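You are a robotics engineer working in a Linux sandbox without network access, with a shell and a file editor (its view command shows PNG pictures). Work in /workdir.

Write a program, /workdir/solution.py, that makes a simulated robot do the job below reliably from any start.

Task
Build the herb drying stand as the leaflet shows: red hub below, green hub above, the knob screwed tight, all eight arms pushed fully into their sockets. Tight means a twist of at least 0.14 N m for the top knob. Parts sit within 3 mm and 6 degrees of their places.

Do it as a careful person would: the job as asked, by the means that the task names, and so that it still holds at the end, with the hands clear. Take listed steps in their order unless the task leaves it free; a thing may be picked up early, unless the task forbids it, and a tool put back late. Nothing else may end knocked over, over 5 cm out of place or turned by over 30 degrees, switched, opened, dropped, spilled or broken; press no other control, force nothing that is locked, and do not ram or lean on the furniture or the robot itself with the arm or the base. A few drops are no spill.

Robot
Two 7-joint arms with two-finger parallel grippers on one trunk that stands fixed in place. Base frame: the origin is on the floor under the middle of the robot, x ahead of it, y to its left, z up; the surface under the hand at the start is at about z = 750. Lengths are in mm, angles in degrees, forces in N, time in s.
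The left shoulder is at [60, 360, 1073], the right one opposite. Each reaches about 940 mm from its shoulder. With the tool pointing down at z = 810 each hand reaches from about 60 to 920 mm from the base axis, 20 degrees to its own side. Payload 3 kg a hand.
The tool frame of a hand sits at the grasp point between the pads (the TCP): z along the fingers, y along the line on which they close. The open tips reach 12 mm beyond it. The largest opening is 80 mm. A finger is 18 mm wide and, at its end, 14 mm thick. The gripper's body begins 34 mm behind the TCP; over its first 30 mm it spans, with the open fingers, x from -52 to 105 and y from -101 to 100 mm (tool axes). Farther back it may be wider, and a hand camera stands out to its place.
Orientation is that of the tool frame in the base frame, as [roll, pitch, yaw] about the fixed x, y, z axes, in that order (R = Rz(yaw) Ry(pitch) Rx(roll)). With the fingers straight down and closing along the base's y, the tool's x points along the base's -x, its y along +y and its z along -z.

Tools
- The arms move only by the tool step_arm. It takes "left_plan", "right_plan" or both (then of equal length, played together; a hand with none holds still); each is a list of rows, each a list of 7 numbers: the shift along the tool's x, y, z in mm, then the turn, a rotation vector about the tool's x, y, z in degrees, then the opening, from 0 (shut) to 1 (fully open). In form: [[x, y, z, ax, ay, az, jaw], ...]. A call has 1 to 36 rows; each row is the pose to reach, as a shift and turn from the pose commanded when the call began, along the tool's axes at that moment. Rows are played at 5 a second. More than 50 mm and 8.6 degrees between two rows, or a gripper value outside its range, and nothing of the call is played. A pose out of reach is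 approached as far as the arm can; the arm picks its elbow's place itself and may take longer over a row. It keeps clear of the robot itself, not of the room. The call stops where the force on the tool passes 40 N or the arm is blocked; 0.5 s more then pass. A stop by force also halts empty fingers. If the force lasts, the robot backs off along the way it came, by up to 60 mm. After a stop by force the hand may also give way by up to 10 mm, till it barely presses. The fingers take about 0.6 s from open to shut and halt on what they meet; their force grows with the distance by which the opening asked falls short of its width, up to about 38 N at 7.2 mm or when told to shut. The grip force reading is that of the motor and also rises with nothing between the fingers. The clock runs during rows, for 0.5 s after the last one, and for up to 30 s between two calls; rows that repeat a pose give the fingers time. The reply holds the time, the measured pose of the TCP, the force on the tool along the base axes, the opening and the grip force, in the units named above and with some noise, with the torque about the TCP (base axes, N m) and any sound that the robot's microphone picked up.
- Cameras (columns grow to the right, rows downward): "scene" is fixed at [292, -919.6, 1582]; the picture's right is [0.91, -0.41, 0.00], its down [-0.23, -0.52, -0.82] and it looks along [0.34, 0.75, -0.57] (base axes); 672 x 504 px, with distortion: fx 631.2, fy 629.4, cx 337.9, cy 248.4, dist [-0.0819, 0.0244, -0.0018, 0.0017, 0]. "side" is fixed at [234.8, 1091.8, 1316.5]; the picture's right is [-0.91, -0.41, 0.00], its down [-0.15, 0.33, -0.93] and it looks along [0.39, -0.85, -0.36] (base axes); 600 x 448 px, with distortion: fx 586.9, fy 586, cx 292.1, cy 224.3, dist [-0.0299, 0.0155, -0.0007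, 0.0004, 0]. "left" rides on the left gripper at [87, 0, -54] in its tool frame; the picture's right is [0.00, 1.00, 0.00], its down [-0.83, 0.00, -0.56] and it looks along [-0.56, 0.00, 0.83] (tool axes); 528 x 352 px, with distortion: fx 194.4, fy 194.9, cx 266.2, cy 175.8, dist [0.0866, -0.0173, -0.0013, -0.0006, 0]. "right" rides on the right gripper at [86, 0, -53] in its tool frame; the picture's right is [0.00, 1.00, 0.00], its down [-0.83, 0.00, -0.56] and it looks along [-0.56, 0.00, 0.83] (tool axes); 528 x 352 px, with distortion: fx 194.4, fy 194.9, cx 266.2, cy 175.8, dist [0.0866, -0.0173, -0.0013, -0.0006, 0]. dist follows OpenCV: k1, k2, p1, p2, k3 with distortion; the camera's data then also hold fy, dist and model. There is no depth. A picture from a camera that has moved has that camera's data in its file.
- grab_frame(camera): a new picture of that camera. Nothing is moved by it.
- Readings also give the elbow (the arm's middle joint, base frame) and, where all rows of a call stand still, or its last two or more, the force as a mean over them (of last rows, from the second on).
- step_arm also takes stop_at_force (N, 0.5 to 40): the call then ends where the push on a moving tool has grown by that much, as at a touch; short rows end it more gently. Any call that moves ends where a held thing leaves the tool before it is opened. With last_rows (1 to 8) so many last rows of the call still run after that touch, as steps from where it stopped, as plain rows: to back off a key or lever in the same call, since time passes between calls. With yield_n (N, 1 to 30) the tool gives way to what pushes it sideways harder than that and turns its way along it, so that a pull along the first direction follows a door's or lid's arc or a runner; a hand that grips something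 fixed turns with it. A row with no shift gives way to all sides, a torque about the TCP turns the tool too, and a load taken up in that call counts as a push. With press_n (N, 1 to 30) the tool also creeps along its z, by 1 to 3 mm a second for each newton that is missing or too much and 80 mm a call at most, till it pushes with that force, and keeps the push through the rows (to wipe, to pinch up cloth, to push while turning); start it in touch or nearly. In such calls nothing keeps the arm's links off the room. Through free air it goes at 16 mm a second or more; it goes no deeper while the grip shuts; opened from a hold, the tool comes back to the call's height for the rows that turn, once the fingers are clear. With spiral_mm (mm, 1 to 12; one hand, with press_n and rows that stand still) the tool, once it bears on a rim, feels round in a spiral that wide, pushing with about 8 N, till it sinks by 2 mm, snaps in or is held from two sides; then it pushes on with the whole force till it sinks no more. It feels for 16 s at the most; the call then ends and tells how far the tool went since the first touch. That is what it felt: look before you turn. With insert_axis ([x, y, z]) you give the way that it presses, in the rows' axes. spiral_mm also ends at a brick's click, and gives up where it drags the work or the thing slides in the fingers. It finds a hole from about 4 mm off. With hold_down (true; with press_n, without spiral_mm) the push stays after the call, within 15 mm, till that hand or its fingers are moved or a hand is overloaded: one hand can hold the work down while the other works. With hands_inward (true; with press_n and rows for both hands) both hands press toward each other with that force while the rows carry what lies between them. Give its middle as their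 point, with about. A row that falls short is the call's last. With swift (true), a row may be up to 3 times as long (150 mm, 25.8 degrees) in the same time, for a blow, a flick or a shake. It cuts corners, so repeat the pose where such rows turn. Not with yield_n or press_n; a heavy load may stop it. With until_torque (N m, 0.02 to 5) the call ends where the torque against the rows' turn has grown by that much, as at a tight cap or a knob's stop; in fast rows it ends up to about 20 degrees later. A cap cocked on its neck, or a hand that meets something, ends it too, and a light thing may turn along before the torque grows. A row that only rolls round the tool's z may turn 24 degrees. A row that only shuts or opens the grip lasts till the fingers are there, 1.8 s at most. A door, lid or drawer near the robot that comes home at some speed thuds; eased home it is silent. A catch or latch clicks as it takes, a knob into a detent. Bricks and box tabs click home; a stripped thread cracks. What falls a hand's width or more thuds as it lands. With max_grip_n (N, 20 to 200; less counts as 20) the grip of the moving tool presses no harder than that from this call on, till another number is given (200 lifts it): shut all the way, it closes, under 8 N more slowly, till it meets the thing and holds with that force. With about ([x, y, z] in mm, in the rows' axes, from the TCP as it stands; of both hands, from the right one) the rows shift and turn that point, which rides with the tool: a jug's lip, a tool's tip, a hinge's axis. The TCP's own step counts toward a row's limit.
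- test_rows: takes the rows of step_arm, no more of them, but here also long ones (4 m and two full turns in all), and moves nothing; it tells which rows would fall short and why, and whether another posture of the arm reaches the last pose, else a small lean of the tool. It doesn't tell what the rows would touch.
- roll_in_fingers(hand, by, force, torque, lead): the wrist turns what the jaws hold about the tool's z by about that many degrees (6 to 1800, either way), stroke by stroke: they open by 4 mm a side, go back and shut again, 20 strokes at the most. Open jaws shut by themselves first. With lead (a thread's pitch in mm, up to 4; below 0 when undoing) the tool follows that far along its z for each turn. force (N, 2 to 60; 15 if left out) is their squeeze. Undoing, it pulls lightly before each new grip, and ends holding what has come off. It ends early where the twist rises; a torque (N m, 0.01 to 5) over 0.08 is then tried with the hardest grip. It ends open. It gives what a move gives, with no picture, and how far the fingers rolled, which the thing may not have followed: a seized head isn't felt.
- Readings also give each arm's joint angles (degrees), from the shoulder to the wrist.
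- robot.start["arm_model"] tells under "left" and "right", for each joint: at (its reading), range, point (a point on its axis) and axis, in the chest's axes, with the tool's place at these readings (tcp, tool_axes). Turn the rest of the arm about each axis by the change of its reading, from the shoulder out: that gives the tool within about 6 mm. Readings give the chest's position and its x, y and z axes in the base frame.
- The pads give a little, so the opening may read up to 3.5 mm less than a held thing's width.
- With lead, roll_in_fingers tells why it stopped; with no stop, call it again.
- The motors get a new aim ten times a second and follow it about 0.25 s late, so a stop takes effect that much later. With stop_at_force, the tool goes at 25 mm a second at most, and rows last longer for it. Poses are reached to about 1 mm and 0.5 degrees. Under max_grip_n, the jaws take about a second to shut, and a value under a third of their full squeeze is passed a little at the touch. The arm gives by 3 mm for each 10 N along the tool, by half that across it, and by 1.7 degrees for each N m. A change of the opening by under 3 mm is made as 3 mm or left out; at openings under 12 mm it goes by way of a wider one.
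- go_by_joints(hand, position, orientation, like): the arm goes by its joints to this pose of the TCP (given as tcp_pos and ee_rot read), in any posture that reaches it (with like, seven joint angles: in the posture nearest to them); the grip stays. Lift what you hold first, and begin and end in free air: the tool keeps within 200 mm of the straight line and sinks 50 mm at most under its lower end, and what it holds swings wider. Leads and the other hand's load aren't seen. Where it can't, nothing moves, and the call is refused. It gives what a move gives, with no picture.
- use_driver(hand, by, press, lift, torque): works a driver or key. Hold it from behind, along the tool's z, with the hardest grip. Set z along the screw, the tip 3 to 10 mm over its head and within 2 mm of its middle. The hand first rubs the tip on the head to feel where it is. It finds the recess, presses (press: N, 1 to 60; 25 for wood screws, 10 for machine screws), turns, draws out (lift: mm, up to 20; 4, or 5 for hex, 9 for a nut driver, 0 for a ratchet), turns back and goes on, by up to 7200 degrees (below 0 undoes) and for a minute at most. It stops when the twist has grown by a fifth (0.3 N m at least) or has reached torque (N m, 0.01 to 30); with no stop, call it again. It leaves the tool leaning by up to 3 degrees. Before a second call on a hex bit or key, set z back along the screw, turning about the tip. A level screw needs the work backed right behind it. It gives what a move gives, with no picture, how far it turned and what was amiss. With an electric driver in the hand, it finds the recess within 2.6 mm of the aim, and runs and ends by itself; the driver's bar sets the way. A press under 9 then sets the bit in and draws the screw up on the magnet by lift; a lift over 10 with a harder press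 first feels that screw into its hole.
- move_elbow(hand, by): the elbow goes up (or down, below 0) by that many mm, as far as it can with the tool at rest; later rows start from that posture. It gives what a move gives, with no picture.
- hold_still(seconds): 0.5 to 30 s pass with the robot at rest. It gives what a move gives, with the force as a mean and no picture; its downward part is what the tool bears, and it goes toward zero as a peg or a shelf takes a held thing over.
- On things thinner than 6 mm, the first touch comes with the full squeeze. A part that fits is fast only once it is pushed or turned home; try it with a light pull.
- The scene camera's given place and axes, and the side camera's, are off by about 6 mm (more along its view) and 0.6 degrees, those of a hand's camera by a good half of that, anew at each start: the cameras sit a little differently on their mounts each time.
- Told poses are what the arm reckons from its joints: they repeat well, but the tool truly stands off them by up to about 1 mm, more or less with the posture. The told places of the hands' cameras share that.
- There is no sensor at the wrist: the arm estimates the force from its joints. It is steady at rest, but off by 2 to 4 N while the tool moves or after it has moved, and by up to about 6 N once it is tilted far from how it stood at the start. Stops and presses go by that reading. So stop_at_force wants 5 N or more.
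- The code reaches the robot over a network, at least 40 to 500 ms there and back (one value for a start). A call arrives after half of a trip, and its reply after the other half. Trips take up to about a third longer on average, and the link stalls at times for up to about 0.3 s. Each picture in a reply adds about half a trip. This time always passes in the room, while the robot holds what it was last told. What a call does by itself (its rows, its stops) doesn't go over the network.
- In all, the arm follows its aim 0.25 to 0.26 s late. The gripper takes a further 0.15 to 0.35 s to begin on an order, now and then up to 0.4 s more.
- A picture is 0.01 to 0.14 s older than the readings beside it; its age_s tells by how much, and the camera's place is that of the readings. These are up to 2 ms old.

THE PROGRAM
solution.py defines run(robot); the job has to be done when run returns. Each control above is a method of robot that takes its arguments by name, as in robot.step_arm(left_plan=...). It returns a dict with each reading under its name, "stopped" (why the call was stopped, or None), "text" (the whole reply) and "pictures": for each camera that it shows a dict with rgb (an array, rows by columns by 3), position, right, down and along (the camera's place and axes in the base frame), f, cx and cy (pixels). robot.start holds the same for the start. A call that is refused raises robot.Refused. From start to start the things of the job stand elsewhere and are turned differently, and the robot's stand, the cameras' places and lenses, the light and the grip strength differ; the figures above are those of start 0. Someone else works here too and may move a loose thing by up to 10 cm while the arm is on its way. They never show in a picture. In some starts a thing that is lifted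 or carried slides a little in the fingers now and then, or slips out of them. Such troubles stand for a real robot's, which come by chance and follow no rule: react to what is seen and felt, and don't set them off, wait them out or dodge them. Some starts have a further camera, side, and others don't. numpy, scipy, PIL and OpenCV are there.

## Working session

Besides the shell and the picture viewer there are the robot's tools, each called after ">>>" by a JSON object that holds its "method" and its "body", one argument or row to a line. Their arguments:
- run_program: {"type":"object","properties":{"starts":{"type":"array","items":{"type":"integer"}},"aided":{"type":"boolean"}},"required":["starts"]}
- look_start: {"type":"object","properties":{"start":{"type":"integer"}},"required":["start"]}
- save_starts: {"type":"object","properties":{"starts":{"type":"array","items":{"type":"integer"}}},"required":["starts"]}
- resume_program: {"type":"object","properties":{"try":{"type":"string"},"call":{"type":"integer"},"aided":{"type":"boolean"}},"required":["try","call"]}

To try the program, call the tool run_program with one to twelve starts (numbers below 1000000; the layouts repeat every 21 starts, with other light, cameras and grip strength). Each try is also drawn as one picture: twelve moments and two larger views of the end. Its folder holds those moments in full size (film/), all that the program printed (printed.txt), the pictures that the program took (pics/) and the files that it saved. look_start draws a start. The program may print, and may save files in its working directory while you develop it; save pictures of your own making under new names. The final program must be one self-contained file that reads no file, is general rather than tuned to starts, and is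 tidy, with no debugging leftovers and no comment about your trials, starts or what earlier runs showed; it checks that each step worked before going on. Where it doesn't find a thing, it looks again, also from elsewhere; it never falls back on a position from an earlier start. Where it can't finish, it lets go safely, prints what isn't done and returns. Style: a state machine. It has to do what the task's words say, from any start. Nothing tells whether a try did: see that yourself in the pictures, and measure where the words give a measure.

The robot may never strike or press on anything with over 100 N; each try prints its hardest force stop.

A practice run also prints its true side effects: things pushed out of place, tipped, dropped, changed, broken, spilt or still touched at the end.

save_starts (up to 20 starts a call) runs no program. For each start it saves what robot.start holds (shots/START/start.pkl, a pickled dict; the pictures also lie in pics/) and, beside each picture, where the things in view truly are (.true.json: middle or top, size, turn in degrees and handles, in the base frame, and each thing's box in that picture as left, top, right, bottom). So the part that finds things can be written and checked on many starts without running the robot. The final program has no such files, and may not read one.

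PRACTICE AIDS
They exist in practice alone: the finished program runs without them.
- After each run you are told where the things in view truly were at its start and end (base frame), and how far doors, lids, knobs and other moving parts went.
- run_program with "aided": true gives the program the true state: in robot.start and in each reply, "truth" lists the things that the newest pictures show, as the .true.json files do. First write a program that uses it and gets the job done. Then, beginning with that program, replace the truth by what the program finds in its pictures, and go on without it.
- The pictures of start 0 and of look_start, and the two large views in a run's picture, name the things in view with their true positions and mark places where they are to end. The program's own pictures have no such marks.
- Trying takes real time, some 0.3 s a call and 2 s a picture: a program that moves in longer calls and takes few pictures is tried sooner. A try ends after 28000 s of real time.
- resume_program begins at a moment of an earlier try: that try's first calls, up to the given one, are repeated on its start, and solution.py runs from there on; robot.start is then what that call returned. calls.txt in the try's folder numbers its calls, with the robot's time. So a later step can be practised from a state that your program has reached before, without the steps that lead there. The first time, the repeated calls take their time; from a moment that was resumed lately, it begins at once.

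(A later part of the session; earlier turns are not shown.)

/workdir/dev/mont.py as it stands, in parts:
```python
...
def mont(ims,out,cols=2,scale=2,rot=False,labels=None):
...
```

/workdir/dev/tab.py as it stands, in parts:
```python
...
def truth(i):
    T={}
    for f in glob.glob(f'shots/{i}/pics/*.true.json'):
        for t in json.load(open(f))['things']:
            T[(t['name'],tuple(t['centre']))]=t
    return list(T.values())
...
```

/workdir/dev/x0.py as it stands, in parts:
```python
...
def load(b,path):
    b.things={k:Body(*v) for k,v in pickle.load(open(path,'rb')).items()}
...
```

```bash
cd /workdir; cat dev/build.py dev/x0.py dev/x1.py dev/m.py dev/t1.py dev/tab.py; head -30 runs/016_start13/printed.txt
```

```text
import sys,glob
parts=sorted(glob.glob('/workdir/src/[a-z]_*.py'))
def lib(upto='z'):
    return ''.join(open(p).read() for p in parts if p.split('/')[-1][0]<=upto)
if __name__=='__main__':
    open('/workdir/solution.py','w').write(lib(sys.argv[1])+''.join('\n\n'+open(f).read() for f in sys.argv[2:]))
import pickle,time
np.set_printoptions(precision=2,suppress=True,linewidth=200)
def draw(view,bodies,name,sc=2):
    im=cv2.resize(view.rgb.astype(np.uint8),None,fx=sc,fy=sc,interpolation=cv2.INTER_CUBIC)
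    for b in bodies:
        e=Edges(view,view.eye,b,bodies)
        for p,o,h in zip(e.pixels,e.outline,e.hole): cv2.circle(im,tuple(np.round((p+.5)*sc-.5).astype(int)),1,(255,255,0) if o else (255,0,255) if h else (0,255,255),-1)
    cv2.imwrite(name+'.png',im[:,:,::-1])
def rig13(robot):
    r=Rig.__new__(Rig); r.robot=robot; r.links={s:Linkage(s,robot.start['chest position']) for s in SIDES}
    r.tools,r.widths,r.joints,r.forces,r.torques={},{},{},{},{}; r.read(robot.start); r.openings=dict(r.widths)
    r.told_mounts={s:inverse(r.tools[s])@camera_pose(robot.grab_frame(camera=s)['pictures'][s]) for s in SIDES}
    r.mounts={'left':r.told_mounts['left']@nudge([1.5,3.1,-5.6,.35,.19,.09]),'right':r.told_mounts['right']@nudge([1.5,-2.9,.8,-.39,.15,.09])}
    return r
def say(r,s,tag):
    print(tag,'t',r.reply['time_s'],'stop',r.reply['stopped'],'p',r.tools[s][:3,3],'F',r.forces[s],'M',r.torques[s],'w',r.widths[s],r.reply[s+'_grip_force'],'q',r.joints[s].round())
    t=r.reply['text']; 
    ex=[l for l in t.split('\n') if l and not l.startswith(('left_','right_','time_s','chest'))]
    if ex: print('    ',ex)
def swing(r,s,T,near=True):
    c,q=r.links[s].easiest(T,r.joints[s] if near else None,.1); print('swing',s,round(c,2),q.round()); r.swing_to(s,T,q); say(r,s,'swung'); print('   err',between(T,r.tools[s]))
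def best(views,body,spread,pivot=None,others=(),n=8,jit=(2,2,0,0,0,3)):
    rng=np.random.default_rng(0); T0=body.T.copy(); pv=T0 if pivot is None else pivot; res=[]
    for k in range(n):
        body.T=T0; f=Free(body,spread,pv)
        if k: f.move(rng.normal(size=6)*jit)
        fit(views,[f],others); res.append((f.match,k,body.T.copy(),f.count))
    m,_,body.T,c=max(res,key=lambda t:t[:2]); print('fit',body.kind,round(m,2),c,between(T0,body.T)); return m
def bench13(robot):
    b=Bench.__new__(Bench); b.rig=rig13(robot); b.board=Board((590,-420),(890,420),759); t=b.things={}
    t['red']=Body('red',shift(635,-114,759)@turn(Z,85)); t['green']=Body('green',shift(752,-367,759)@turn(Z,161)); t['knob']=Body('knob',shift(719,-149,759)); t['spacer']=Body('spacer',shift(655,40,759)); t['foot']=Body('foot',shift(790,0,759)); t['post']=Body('post',shift(850,351.5,782)@turn(X,90))
    for i,x in enumerate((632,678,724,770)):
        for s in SIDES:
            T=frame((x,SIGN[s]*180,773),SIGN[s]*Y,Z); t[f'{s}{i}']=Body('arm',T)
            for z in (20,110): t[f'rest{s}{i}{z}']=Body('rest',T@shift(z=z))
    return b
def save(b,name='state.pkl'):
    pickle.dump({k:(v.kind,v.T,v.hand) for k,v in b.things.items()},open(name,'wb'))
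def dump(views,name):
    pickle.dump([(v.rgb.astype(np.uint8),v.side,v.tools,v.width,v.lens,v.dist) for v in views],open(name+'.pkl','wb'))
def load(b,path):
    b.things={k:Body(*v) for k,v in pickle.load(open(path,'rb')).items()}
def say(r,s,tag):
    print(tag,'t',r.reply['time_s'],'stop',r.reply['stopped'],'p',r.tools[s][:3,3],'F',r.forces[s],'M',r.torques[s],'w',r.widths[s],r.reply[s+'_grip_force'],'q',r.joints[s].round())
    ex=[l for l in r.reply['text'].split('\n') if l and not l.startswith(('left_','right_','time_s','chest')) and 'joints allow' not in l]
    if ex: print('    ',ex)
def reach_cost(space,T,width):
    gap=space.hand_gap(T,width)
    if gap<1: return np.inf,None
    c,q=space.link.easiest(T)
    if q is None or space.arm_gap(q)<0: return np.inf,None
    return c+2*ramp(gap,5,1),q
def plan(b,body,grasps,goals,sides,opening):
    out=[]
    for side in sides:
        sp=b.space(side,other_arm=False); sp2=b.space(side,body,other_arm=False)
        for G,extra in grasps:
            c,q=reach_cost(sp,body.T@G,opening)
            if q is None: continue
            for goal in goals:
                c2,q2=reach_cost(sp2,goal@G,opening)
                if q2 is not None: out.append((c+c2+extra+np.sum(((q-q2)/200)**2),side,G,goal,q,q2))
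    return min(out,key=lambda o:o[0])
def elev(d): return np.degrees(np.arcsin(d[2]))
def pick(b,body,side,G,opening,spread=(5,5,.5,.2,.2,8)):
    r=b.rig; r.grip({side:opening}); T=body.T@G
    b.travel(side,T@shift(z=-45)); v=r.look(side); best([v],body,spread,others=b.bodies(body)); draw(v,[body],'p_'+body.kind)
    T=body.T@G; r.go({side:T@shift(z=-12)},pace=20); r.go({side:T},pace=10); say(r,side,'at')
    r.grip({side:0}); say(r,side,'shut'); body.T=inverse(r.tools[side])@body.T; body.hand=side
    r.go({side:shift(z=50)@r.tools[side]},pace=20)
    v=r.look(side); best([v],body,[1.5,1.5,1.5,3,3,3],body.T@shift(z=13),jit=(1,1,1,2,2,2)); draw(v,[body],'h_'+body.kind)
def thread(b,body,side,goal,z0,zs):
    r=b.rig; post=b.things['post']; o=OTHER[side]
    k=inverse(post.T)@goal   # goal in post frame
    def tgt(z): return post.T@k@shift(z=z)@inverse(body.T)
    b.travel(side,tgt(z0+25)); r.go({side:tgt(z0+4)},pace=10)
    az=unit(r.tools[side][:3,0]*[1,1,0])
    pts=apply(post.T,[(0,0,z) for z in (160,190,205,220,235,250)])
    v=b.watch(o,pts,lambda d:((elev(d)-0)/25)**2+3*(d@az)**2,skip=(post,body)); say(r,o,'watch')
    for it in range(2):
        vs=[r.look(o),r.look(side)]
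        fs=[Free(post,[.7,.7,.3,.6,.6,1],post.T@shift(z=11)),Free(body,[1,1,1,1,1,1],body.T@shift(z=13))]; fit(vs,fs,b.bodies(post,body))
        for v in vs: draw(v,[post,body],f't_{body.kind}_{v.side}')
        print('post',fs[0].step,fs[0].match,'held',fs[1].step,fs[1].match,'rel',between(post.T@k,body.placed(r.tools)))
        if it==0: r.go({side:tgt(z0)},pace=5)
    for z in zs:
        r.go({side:tgt(z)},pace=4,rest=1,stop_at_force=10); say(r,side,f'z{z}'); print('   rel',between(post.T@k,body.placed(r.tools)))
        if r.reply['stopped']: break
    draw(r.look(o),[post,body],f'd_{body.kind}')
def letgo(b,body,side,opening,T):
    r=b.rig; r.grip({side:opening}); say(r,side,'open'); body.hand=None; body.T=T
    r.go({side:shift(z=45)@r.tools[side]},pace=20); v=r.look(OTHER[side]); best([v],body,[2,2,5,1,1,2],others=b.bodies(body)); draw(v,[body],'e_'+body.kind)
def run(robot):
    b=bench13(robot); r=b.rig; load(b,'/workdir/runs/011_start13/state.pkl'); t=b.things; side='right'
    knob=t['knob']; knob.T=knob.placed(r.tools); knob.hand=None; green=t['green']
    r.go({side:shift(z=0.5)@r.tools[side]}) if 0 else None
    r.grip({side:44}); r.go({side:shift(z=2)@r.tools[side]})
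    b.park('left')
    T0=frame((751,-1.5,knob.T[2,3]+18),-Z,r.tools[side][:3,0])
    print(r.joints[side])
    T0=T0@turn(Z,-(r.joints[side][6]+120))
    def roll(T,a,dz=0,**o):
        n=int(np.ceil(abs(a)/22)); A=r.tools[side]
        rows=[[0,0,dz*k/n,0,0,a*k/n,r.openings[side]/80] for k in range(1,n+1)]
        return r.read(robot.step_arm(**{side+'_plan':rows},**o))
    c,q=r.links[side].easiest(T0,r.joints[side],.05); r.swing_to(side,T0,q); say(r,side,'start')
    for i in range(14):
        v=r.look(side); fs=[Free(green,[1,1,.3,.6,.6,2]),Free(knob,[.7,.7,2,.3,.3,.1])]; fit([v],fs,b.bodies(green,knob)); print(i,'knob',between(green.T,knob.T),green.T[:3,3],heading(green.T[:3,0]),[round(f.match,2) for f in fs]); draw(v,[green,knob],f'k{i}')
        r.grip({side:0}); say(r,side,'shut')
        s=roll(T0,175,0.7,until_torque=0.2); say(r,side,'turned')
        r.grip({side:42})
        if s: break
        T0[2,3]=knob.T[2,3]+18-.6
        r.swing_to(side,T0,q); say(r,side,'back')
    for i in range(4):
        r.swing_to(side,T0,q); r.grip({side:0}); say(r,side,'shut')
        s=roll(T0,40,0,until_torque=0.3); say(r,side,'turned'); r.still([side],4); say(r,side,'still')
        r.grip({side:42}); r.still([side],4); say(r,side,'open')
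        v=r.look(side); fs=[Free(green,[1,1,.3,.6,.6,8]),Free(knob,[.7,.7,2,.3,.3,.1])]; fit([v],fs,b.bodies(green,knob),spans=(10,8,6,4,3,2,2)); print(i,'knob',between(green.T,knob.T),green.T[:3,3],heading(green.T[:3,0]),[round(f.match,2) for f in fs])
import sys; sys.path.insert(0,'/workdir/dev')
from mont import *
d=sys.argv[1]; names=sys.argv[2:]
ims=[cv2.imread(f'{d}/{n}.png')[:,:,::-1].copy() for n in names]
mont(ims,'/tmp/a.png',2,1000/ims[0].shape[1],labels=names)
import sys,pickle,time
sys.path.insert(0,'/workdir/dev')
from build import lib
exec(lib('e')); from mont import mont
np.set_printoptions(precision=2,suppress=True,linewidth=200)
LOG=pickle.load(open('/workdir/runs/006_start13/log.pkl','rb'))
TOLD={s:np.mean([inverse(pose(l[1][s][0],l[1][s][1]))@camera_pose(l[3]) for l in LOG if l[2]==s],0) for s in SIDES}
mounts={'left':TOLD['left']@nudge([1.5,3.1,-5.6,.35,.19,.09]),'right':TOLD['right']@nudge([1.5,-2.9,.8,-.39,.15,.09])}
def V(i):
    l=LOG[i]; return View(l[3],l[2],{s:pose(l[1][s][0],l[1][s][1]) for s in SIDES},{s:l[1][s][2] for s in SIDES},mounts)
def draw(view,bodies,sc=3):
    im=cv2.resize(view.rgb.astype(np.uint8),None,fx=sc,fy=sc,interpolation=cv2.INTER_CUBIC)
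    for b in bodies:
        e=Edges(view,view.eye,b,bodies)
        for p,o,h in zip(e.pixels,e.outline,e.hole): cv2.circle(im,tuple(np.round((p+.5)*sc-.5).astype(int)),1,(255,255,0) if o else (255,0,255) if h else (0,255,255),-1)
    return im
B={'red':('red',shift(635,-114,759)@turn(Z,85)),'green':('green',shift(752,-367,759)@turn(Z,161)),'knob':('knob',shift(719,-149,759)),'spacer':('spacer',shift(655,40,759)),'foot':('foot',shift(790,0,759)),'post':('post',shift(850,351.5,782)@turn(X,90))}
if __name__=='__main__':
  rng=np.random.default_rng(0); ims=[]
  for i,l in enumerate(LOG):
    if l[0] not in B: continue
    k,T0=B[l[0]]; v=V(i); out=[]
    for t in range(3):
        if k=='post': b=Body(k,T0@nudge(rng.normal(size=6)*[2,0,2,0,1,0])); f=Free(b,[5,.5,5,.2,3,1],b.T@shift(z=100))
        else: b=Body(k,T0@nudge(rng.normal(size=6)*[2,2,0,0,0,4])); f=Free(b,[5,5,.5,.2,.2,8])
        t0=time.time(); fit([v],[f]); out.append(between(T0,b.T))
    print(i,k,out[-1],np.ptp(out,axis=0).max().round(2),round(f.match,2),f.count,f.doubt[[0,1,5]],round(time.time()-t0,2))
    ims.append(draw(v,[b],2))
  mont(ims[0:32:4][:6],'/tmp/a.png',2,1)
import json,glob,pickle,numpy as np
def truth(i):
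    T={}
    for f in glob.glob(f'shots/{i}/pics/*.true.json'):
        for t in json.load(open(f))['things']:
            T[(t['name'],tuple(t['centre']))]=t
    return list(T.values())
if __name__=='__main__':
  for i in range(11,24):
    T=truth(i); s=pickle.load(open(f'shots/{i}/start.pkl','rb'))
    g=lambda n:[t for t in T if n in t['name']]
    b=(g('work board') or [{'centre':[740,g('drying arm')[0]['centre'][1]-245],'yaw':None}])[0]
    f={'centre':[b['centre'][0]+50,b['centre'][1]]}
    rel=lambda t:np.round((np.array(t['centre'][:2])-f['centre'][:2])).astype(int).tolist()
    print(i,len(s['pictures']),'board',b['centre'],b['yaw'],'foot',[(rel(t),t['yaw']) for t in g('stand foot')], 'L',s['left_tcp_pos'],'R',s['right_tcp_pos'],s['chest position'][2])
    print('    ',*[(n,rel(t),t['centre'][2],t['yaw'],t['tilt']) for n in ['post','spacer','red','green','knob'] for t in g(n)], len(g('drying arm')),set(tuple(rel(t)) for t in g('drying arm'))-set((x,y) for x in (-158,-112,-66,-20) for y in (-245,245)))
[26.3 51.8  1.8 50.3 -0.7 78.4 57.6]
start t 244.4 stop None p [751.   -1.3 999.3] F [-0.1  2.5 -0.1] M [-0.13 -0.26 -0.18] w 43.8 0.0 q [  23.   51.    8.   51.   -7.   78. -118.]
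0 knob [  -0.4     0.24   32.74    0.06   -0.38 -179.89] [750.94  -1.13 948.05] 179.88828026658777 [np.float64(0.91), np.float64(0.76)]
shut t 246.3 stop None p [751.   -1.2 999.4] F [ 0.   2.6 -0.2] M [-0.13 -0.26 -0.18] w 27.9 22.3 q [  23.   51.    8.   51.   -7.   78. -118.]
turned t 247.6 stop stopped in row 3 (right hand): the torque grew by the amount asked; the commanded pose is now the measured one p [751.2  -1.3 999.3] F [-0.4  0.9  0.4] M [-0.07 -0.17  0.01] w 27.9 22.3 q [ 27.  51.   1.  51.  -1.  78. -85.]
     ['stopped in row 3 (right hand): the torque grew by the amount asked; the commanded pose is now the measured one']
shut t 252.8 stop None p [751.3  -1.6 998.9] F [0.7 0.9 0.3] M [ 0.03 -0.05  0.11] w 27.6 22.5 q [  24.   51.    7.   51.   -6.   78. -118.]
turned t 253.9 stop None p [751.1  -1.  998.8] F [-0.2  2.   1.1] M [-0.06 -0.3  -0.13] w 27.6 22.3 q [ 27.  51.   2.  51.  -1.  78. -80.]
still t 255.4 stop None p [751.1  -1.1 998.8] F [-0.3  2.   1.1] M [-0.05 -0.3  -0.13] w 27.6 22.4 q [ 27.  51.   2.  51.  -1.  78. -80.]
open t 258.4 stop None p [751.1  -1.1 998.8] F [-0.3  1.9  1.2] M [-0.04 -0.3  -0.13] w 41.7 0.1 q [ 27.  51.   2.  51.  -1.  78. -80.]
0 knob [  -0.81    1.38   33.73    0.57    0.37 -177.08] [751.44  -0.55 947.95] 177.08177013041603 [np.float64(0.97), np.float64(0.75)]
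shut t 262.7 stop None p [751.1  -1.4 999. ] F [-2.1  1.2  0.1] M [-0.15 -0.27  0.09] w 27.6 22.0 q [  24.   51.    8.   51.   -6.   78. -118.]
turned t 263.8 stop None p [751.4  -1.7 998.9] F [-2.3  0.7  0.5] M [ 0.1  -0.23 -0.28] w 27.6 21.7 q [ 26.  51.   2.  51.  -2.  78. -80.]
still t 265.3 stop None p [751.3  -1.6 998.9] F [-2.1  0.5  0.5] M [ 0.1  -0.22 -0.29] w 27.6 21.6 q [ 26.  51.   3.  51.  -2.  78. -80.]
open t 268.1 stop None p [751.3  -1.6 998.9] F [-2.3  0.4  0.4] M [ 0.1  -0.24 -0.29] w 42.6 0.1 q [ 26.  51.   3.  51.  -2.  78. -80.]
1 knob [  -0.8     1.67   33.75    0.78    0.42 -177.07] [751.7   -0.59 947.91] 177.06619478297287 [np.float64(0.97), np.float64(0.74)]
shut t 272.3 stop None p [750.8  -1.4 998.9] F [ 0.9  0.5 -1.1] M [ 0.05 -0.14 -0.07] w 27.9 22.1 q [  25.   51.    6.   51.   -4.   78. -118.]
turned t 273.4 stop None p [750.9  -1.4 998.8] F [-0.4  1.1  0.3] M [ 0.   -0.12 -0.08] w 27.9 22.4 q [ 27.  51.   0.  51.  -0.  78. -80.]
still t 274.8 stop None p [750.9  -1.5 998.8] F [-0.5  1.2  0.2] M [ 0.01 -0.11 -0.07] w 27.9 22.0 q [ 27.  51.   0.  51.  -0.  78. -80.]
open t 277.8 stop None p [750.9  -1.5 998.8] F [-0.5  1.1  0.3] M [-0.02 -0.12 -0.08] w 42.0 0.1 q [ 27.  51.   0.  51.  -0.  78. -80.]
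2 knob [  -0.83    1.83   33.84    0.9     0.39 -177.18] [751.55  -0.65 947.9 ] 177.178603655635 [np.float64(0.97), np.float64(0.77)]
shut t 282.0 stop None p [750.9  -1.5 999.1] F [-0.8  0.9 -1.3] M [-0.05 -0.19 -0.07] w 27.6 21.9 q [  24.   52.    7.   51.   -5.   78. -118.]
turned t 283.1 stop None p [750.9  -1.6 999.1] F [0.2 1.3 1.3] M [-0.08 -0.05  0.17] w 27.6 22.2 q [ 27.  51.   2.  51.  -1.  78. -80.]
still t 284.5 stop None p [751.   -1.8 999.1] F [0.  1.7 1.3] M [-0.08 -0.05  0.17] w 27.6 22.0 q [ 27.  51.   2.  51.  -1.  78. -80.]
open t 287.5 stop None p [751.   -1.8 999.1] F [0.1 1.4 1.3] M [-0.08 -0.05  0.15] w 41.7 0.0 q [ 27.  51.   2.  51.  -1.  78. -80.]
3 knob [  -0.85    1.94   33.76    0.85    0.23 -177.2 ] [751.54  -0.58 947.87] 177.19787297813997 [np.float64(0.97), np.float64(0.76)]
```

View /workdir/start0/pics/000_scene.png

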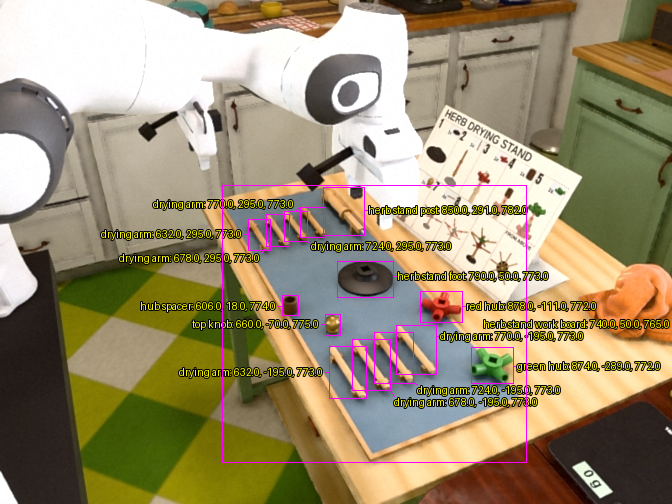

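```bash
cd /workdir; cat dev/mont.py; python3 - <<'E'
import sys; sys.path.insert(0,'dev')
import pickle,numpy as np
from tab import truth
for i in range(21):
    T=truth(i); s=pickle.load(open(f'shots/{i}/start.pkl','rb'))
    g=lambda n:[t for t in T if n in t['name']]
    print(i,list(s['pictures']),'L',s['left_tcp_pos'],'R',s['right_tcp_pos'],s['chest position'])
    print('    ',*[(n,t['centre'],t['yaw'],t['tilt']) for n in ['stand foot','spacer','red','green','knob'] for t in g(n)][:6])
print(truth(0))
E
```

```text
import sys,pickle,cv2,numpy as np
def mont(ims,out,cols=2,scale=2,rot=False,labels=None):
    ims=[cv2.resize(i,None,fx=scale,fy=scale,interpolation=cv2.INTER_CUBIC) for i in ims]
    if rot: ims=[np.ascontiguousarray(i[::-1,::-1]) for i in ims]
    if labels:
        for i,l in zip(ims,labels): cv2.putText(i,str(l),(5,20),0,0.7,(255,255,0),2)
    h=max(i.shape[0] for i in ims); w=max(i.shape[1] for i in ims)
    ims=[cv2.copyMakeBorder(i,0,h-i.shape[0],0,w-i.shape[1],cv2.BORDER_CONSTANT) for i in ims]
    while len(ims)%cols: ims.append(np.zeros_like(ims[0]))
    cv2.imwrite(out,np.vstack([np.hstack(ims[i:i+cols]) for i in range(0,len(ims),cols)])[:,:,::-1])
0 ['scene', 'right', 'left', 'side'] L [513.5, 269.3, 1018.3] R [668.5, -194.1, 1106.1] [-0.1, -0.1, 1073.0]
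     ('stand foot', [790.0, 50.0, 773.0], -90.0, 0) ('spacer', [606.0, 18.0, 774.0], -37.0, 0) ('red', [878.0, -111.0, 772.0], 135.0, 0) ('green', [874.0, -289.0, 772.0], -46.0, 0) ('knob', [660.0, -70.0, 775.0], -78.0, 0)
1 ['scene', 'right', 'left', 'side'] L [630.8, 261.3, 1001.0] R [500.8, -231.7, 1094.2] [-0.2, 0.1, 1072.8]
     ('stand foot', [790.0, -50.0, 773.0], -90.0, 0) ('spacer', [645.0, -20.0, 774.0], -124.0, 0) ('red', [739.0, -167.0, 772.0], 87.0, 0) ('green', [901.0, -289.0, 769.0], 2.0, 22) ('knob', [826.0, -144.0, 775.0], -149.0, 0)
2 ['scene', 'right', 'left', 'side'] L [560.9, 230.6, 1074.0] R [595.0, -297.3, 1014.3] [0.1, 0.0, 1073.1]
     ('stand foot', [790.0, -50.0, 773.0], -90.0, 0) ('spacer', [624.0, 5.0, 774.0], -104.0, 0) ('red', [860.0, -181.0, 772.0], 141.0, 0) ('green', [870.0, -326.0, 772.0], 2.0, 0) ('knob', [678.0, -87.0, 775.0], 136.0, 0)
3 ['scene', 'right', 'left', 'side'] L [605.3, 147.4, 1047.9] R [485.6, -291.6, 1091.3] [-0.0, 0.0, 1072.9]
     ('stand foot', [790.0, -100.0, 773.0], -90.0, 0) ('spacer', [612.0, -74.0, 774.0], 168.0, 0) ('red', [838.0, -250.0, 772.0], -45.0, 0) ('green', [884.0, -424.0, 772.0], -106.0, 0) ('knob', [667.0, -154.0, 775.0], -166.0, 0)
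4 ['scene', 'right', 'left', 'side'] L [592.5, 166.0, 1001.0] R [568.3, -251.5, 1043.8] [-0.0, 0.0, 1073.1]
     ('stand foot', [790.0, -50.0, 773.0], -90.0, 0) ('spacer', [610.0, -2.0, 774.0], -74.0, 0) ('red', [900.0, -201.0, 769.0], -30.0, 23) ('green', [882.0, -345.0, 772.0], -83.0, 0) ('knob', [733.0, -149.0, 775.0], 138.0, 0)
5 ['scene', 'right', 'left', 'side'] L [617.3, 99.7, 1105.2] R [480.0, -347.7, 1073.4] [-0.1, -0.0, 1073.0]
     ('spacer', [616.0, -152.0, 774.0], 54.0, 0) ('red', [838.0, -300.0, 772.0], -45.0, 0) ('green', [908.0, -440.0, 767.0], 16.0, 16) ('knob', [679.0, -287.0, 775.0], 159.0, 0)
6 ['scene', 'right', 'left', 'side'] L [621.5, 319.2, 1048.3] R [573.5, -209.4, 1009.7] [0.2, -0.0, 1072.9]
     ('stand foot', [790.0, 0.0, 773.0], -90.0, 0) ('spacer', [659.0, -6.0, 774.0], -29.0, 0) ('red', [903.0, -122.0, 768.0], 83.0, 19) ('green', [854.0, -308.0, 772.0], 56.0, 0) ('knob', [682.0, -138.0, 775.0], -9.0, 0)
7 ['scene', 'right', 'left', 'side'] L [560.1, 287.3, 1042.9] R [611.6, -155.6, 1022.4] [0.1, 0.3, 1072.9]
     ('stand foot', [790.0, 50.0, 773.0], -90.0, 0) ('spacer', [638.0, 70.0, 774.0], -172.0, 0) ('red', [658.0, -23.0, 772.0], 117.0, 0) ('green', [837.0, -295.0, 772.0], 29.0, 0) ('knob', [908.0, 85.0, 766.0], 142.0, 0)
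8 ['scene', 'right', 'left', 'side'] L [558.6, 298.8, 1076.2] R [530.4, -217.7, 1091.3] [0.0, 0.0, 1073.1]
     ('spacer', [630.0, 47.0, 774.0], 47.0, 0) ('red', [858.0, -90.0, 772.0], 159.0, 0) ('green', [902.0, -226.0, 769.0], 122.0, 20) ('knob', [662.0, -91.0, 775.0], -34.0, 0)
9 ['scene', 'right', 'left', 'side'] L [631.1, 246.7, 1093.6] R [621.6, -291.2, 1064.1] [0.0, -0.0, 1072.9]
     ('stand foot', [790.0, -50.0, 773.0], -90.0, 0) ('spacer', [643.0, -23.0, 774.0], 6.0, 0) ('red', [838.0, -200.0, 772.0], -45.0, 0) ('green', [889.0, -356.0, 772.0], -25.0, 0) ('knob', [691.0, -141.0, 775.0], -64.0, 0)
10 ['scene', 'right', 'left', 'side'] L [563.1, 186.5, 1022.0] R [576.1, -264.5, 1060.9] [0.0, -0.1, 1073.0]
     ('stand foot', [790.0, -50.0, 773.0], -90.0, 0) ('spacer', [607.0, -62.0, 774.0], -23.0, 0) ('red', [843.0, -174.0, 772.0], -18.0, 0) ('green', [888.0, -347.0, 772.0], -63.0, 0) ('knob', [649.0, -120.0, 775.0], 28.0, 0)
11 ['scene', 'right', 'left', 'side'] L [626.9, 146.2, 1082.8] R [477.8, -360.5, 1092.8] [0.1, 0.0, 1073.1]
     ('spacer', [617.0, -138.0, 774.0], -120.0, 0) ('red', [903.0, -272.0, 768.0], 179.0, 19) ('green', [847.0, -455.0, 772.0], 167.0, 0) ('knob', [721.0, -274.0, 775.0], 52.0, 0)
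12 ['scene', 'right', 'left', 'side'] L [636.8, 287.9, 1029.0] R [495.2, -225.5, 1030.7] [0.1, 0.1, 1072.9]
     ('stand foot', [790.0, -50.0, 773.0], -90.0, 0) ('spacer', [617.0, -47.0, 774.0], -42.0, 0) ('red', [880.0, -184.0, 772.0], 80.0, 0) ('green', [856.0, -390.0, 772.0], -94.0, 0) ('knob', [637.0, -118.0, 775.0], 102.0, 0)
13 ['scene', 'right', 'left', 'side'] L [525.2, 213.7, 1050.9] R [497.6, -184.5, 1009.1] [-0.0, 0.0, 1073.1]
     ('stand foot', [790.0, 0.0, 773.0], -90.0, 0) ('spacer', [655.0, 40.0, 774.0], -90.0, 0) ('red', [635.0, -114.0, 772.0], 85.0, 0) ('green', [752.0, -367.0, 772.0], 161.0, 0) ('knob', [719.0, -149.0, 775.0], 85.0, 0)
14 ['scene', 'right', 'left', 'side'] L [605.4, 229.9, 1035.6] R [487.3, -163.9, 1074.1] [0.2, -0.0, 1072.8]
     ('stand foot', [790.0, 0.0, 773.0], -90.0, 0) ('spacer', [649.0, 7.0, 774.0], 171.0, 0) ('red', [877.0, -150.0, 772.0], 158.0, 0) ('green', [851.0, -286.0, 772.0], -124.0, 0) ('knob', [750.0, -103.0, 775.0], 180.0, 0)
15 ['scene', 'right', 'left', 'side'] L [501.7, 163.6, 1008.1] R [446.3, -325.9, 1039.1] [-0.0, 0.1, 1073.0]
     ('spacer', [648.0, -136.0, 774.0], -112.0, 0) ('red', [838.0, -250.0, 772.0], -45.0, 0) ('green', [911.0, -418.0, 765.0], 80.0, 8) ('knob', [691.0, -231.0, 775.0], 174.0, 0)
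16 ['scene', 'right', 'left', 'side'] L [666.5, 194.6, 1047.7] R [590.5, -279.4, 1053.4] [-0.1, -0.1, 1073.2]
     ('stand foot', [790.0, -100.0, 773.0], -90.0, 0) ('spacer', [627.0, -41.0, 774.0], 92.0, 0) ('red', [838.0, -250.0, 772.0], -45.0, 0) ('green', [866.0, -404.0, 772.0], 57.0, 0) ('knob', [682.0, -60.0, 775.0], 159.0, 0)
17 ['scene', 'right', 'left', 'side'] L [574.3, 263.8, 1011.1] R [547.3, -278.2, 1061.7] [0.0, 0.1, 1073.0]
     ('stand foot', [790.0, 0.0, 773.0], -90.0, 0) ('spacer', [673.0, 58.0, 774.0], 105.0, 0) ('red', [881.0, -142.0, 772.0], -113.0, 0) ('green', [839.0, -357.0, 772.0], -96.0, 0) ('knob', [774.0, -118.0, 775.0], -139.0, 0)
18 ['scene', 'right', 'left', 'side'] L [519.4, 136.7, 1014.8] R [462.6, -236.7, 1013.0] [-0.1, 0.1, 1073.1]
     ('stand foot', [790.0, -50.0, 773.0], -90.0, 0) ('spacer', [610.0, -62.0, 774.0], -38.0, 0) ('red', [881.0, -191.0, 772.0], -96.0, 0) ('green', [867.0, -416.0, 772.0], -130.0, 0) ('knob', [667.0, -117.0, 775.0], -145.0, 0)
19 ['scene', 'right', 'left', 'side'] L [596.8, 326.2, 1041.3] R [515.2, -213.3, 1068.7] [0.1, 0.1, 1073.1]
     ('stand foot', [790.0, 50.0, 773.0], -90.0, 0) ('spacer', [616.0, 56.0, 774.0], 5.0, 0) ('red', [845.0, -91.0, 772.0], -157.0, 0) ('green', [906.0, -268.0, 768.0], -26.0, 18) ('knob', [687.0, -84.0, 775.0], 31.0, 0)
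20 ['scene', 'right', 'left', 'side'] L [578.5, 237.2, 1078.7] R [565.8, -229.7, 1006.5] [-0.1, -0.1, 1073.0]
     ('stand foot', [790.0, 0.0, 773.0], -90.0, 0) ('spacer', [643.0, -15.0, 774.0], 65.0, 0) ('red', [878.0, -159.0, 772.0], -162.0, 0) ('green', [859.0, -318.0, 772.0], -13.0, 0) ('knob', [640.0, -112.0, 775.0], 54.0, 0)
[{'name': 'herb stand post', 'centre': [850.0, 291.0, 782.0], 'size': [30.0, 30.0, 221.0], 'yaw': 158.0, 'tilt': 90, 'foot_top_z': [767.0, 797.0], 'box': [227, 250, 322, 264]}, {'name': 'hub spacer', 'centre': [606.0, 18.0, 774.0], 'size': [30.0, 30.0, 30.0], 'yaw': -37.0, 'tilt': 0, 'foot_top_z': [759.0, 789.0], 'box': [99, 154, 132, 178]}, {'name': 'drying arm', 'centre': [770.0, 295.0, 773.0], 'size': [12.0, 12.0, 130.0], 'yaw': 0.0, 'tilt': 90, 'foot_top_z': [767.0, 779.0], 'box': [248, 228, 306, 234]}, {'name': 'drying arm', 'centre': [724.0, 295.0, 773.0], 'size': [12.0, 12.0, 130.0], 'yaw': 0.0, 'tilt': 90, 'foot_top_z': [767.0, 779.0], 'box': [246, 213, 309, 219]}, {'name': 'drying arm', 'centre': [678.0, 295.0, 773.0], 'size': [12.0, 12.0, 130.0], 'yaw': 0.0, 'tilt': 90, 'foot_top_z': [767.0, 779.0], 'box': [245, 196, 312, 203]}, {'name': 'drying arm', 'centre': [632.0, 295.0, 773.0], 'size': [12.0, 12.0, 130.0], 'yaw': 0.0, 'tilt': 90, 'foot_top_z': [767.0, 779.0], 'box': [244, 177, 316, 184]}, {'name': 'red hub', 'centre': [878.0, -111.0, 772.0], 'size': [82.0, 82.0, 26.0], 'yaw': 135.0, 'tilt': 0, 'foot_top_z': [759.0, 785.0], 'box': [84, 251, 126, 274]}, {'name': 'drying arm', 'centre': [770.0, -195.0, 773.0], 'size': [12.0, 12.0, 130.0], 'yaw': 0.0, 'tilt': 90, 'foot_top_z': [767.0, 779.0], 'box': [1, 228, 76, 236]}, {'name': 'drying arm', 'centre': [724.0, -195.0, 773.0], 'size': [12.0, 12.0, 130.0], 'yaw': 0.0, 'tilt': 90, 'foot_top_z':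 [767.0, 779.0], 'box': [-10, 213, 64, 220]}, {'name': 'drying arm', 'centre': [678.0, -195.0, 773.0], 'size': [12.0, 12.0, 130.0], 'yaw': 0.0, 'tilt': 90, 'foot_top_z': [767.0, 779.0], 'box': [-10, 195, 49, 202]}, {'name': 'drying arm', 'centre': [632.0, -195.0, 773.0], 'size': [12.0, 12.0, 130.0], 'yaw': 0.0, 'tilt': 90, 'foot_top_z': [767.0, 779.0], 'box': [-10, 173, 33, 180]}, {'name': 'green hub', 'centre': [874.0, -289.0, 772.0], 'size': [68.0, 68.0, 26.0], 'yaw': -46.0, 'tilt': 0, 'foot_top_z': [759.0, 785.0], 'box': [-1, 249, 46, 278]}, {'name': 'top knob', 'centre': [660.0, -70.0, 775.0], 'size': [28.0, 28.0, 33.0], 'yaw': -78.0, 'tilt': 0, 'foot_top_z': [759.0, 792.0], 'box': [61, 180, 91, 201]}, {'name': 'herb stand work board', 'centre': [740.0, 50.0, 765.0], 'size': [840.0, 300.0, 30.0], 'yaw': -90.0, 'tilt': 0, 'foot_top_z': [750.0, 780.0], 'box': [-11, 148, 382, 265]}, {'name': 'herb stand foot', 'centre': [790.0, 50.0, 773.0], 'size': [120.0, 120.0, 28.0], 'yaw': -90.0, 'tilt': 0, 'foot_top_z': [759.0, 787.0], 'box': [138, 212, 197, 251]}]
```

```bash
cd /workdir; python3 - <<'E'
import sys; sys.path.insert(0,'dev')
from mont import *
ims=[];lab=[]
for i in (1,5,7,11):
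    s=pickle.load(open(f'shots/{i}/start.pkl','rb'))
    for c in ('left','right'):
        ims.append(np.array(s['pictures'][c]['rgb'])); lab.append(f'{i}{c}')
mont(ims,'/tmp/a.png',2,1.4,labels=lab)
print(s['pictures']['left'].keys(), s.keys())
E
```

```text
dict_keys(['position', 'right', 'down', 'along', 'f', 'cx', 'cy', 'fy', 'dist', 'model', 'age_s', 'rgb']) dict_keys(['stopped', 'text', 'time_s', 'left_tcp_pos', 'left_ee_rot', 'left_force', 'left_ft_torque', 'left_width', 'left_grip_force', 'left_joint angles', 'left_elbow', 'right_tcp_pos', 'right_ee_rot', 'right_force', 'right_ft_torque', 'right_width', 'right_grip_force', 'right_joint angles', 'right_elbow', 'chest position', 'chest axes', 'pictures', 'arm_model'])
```

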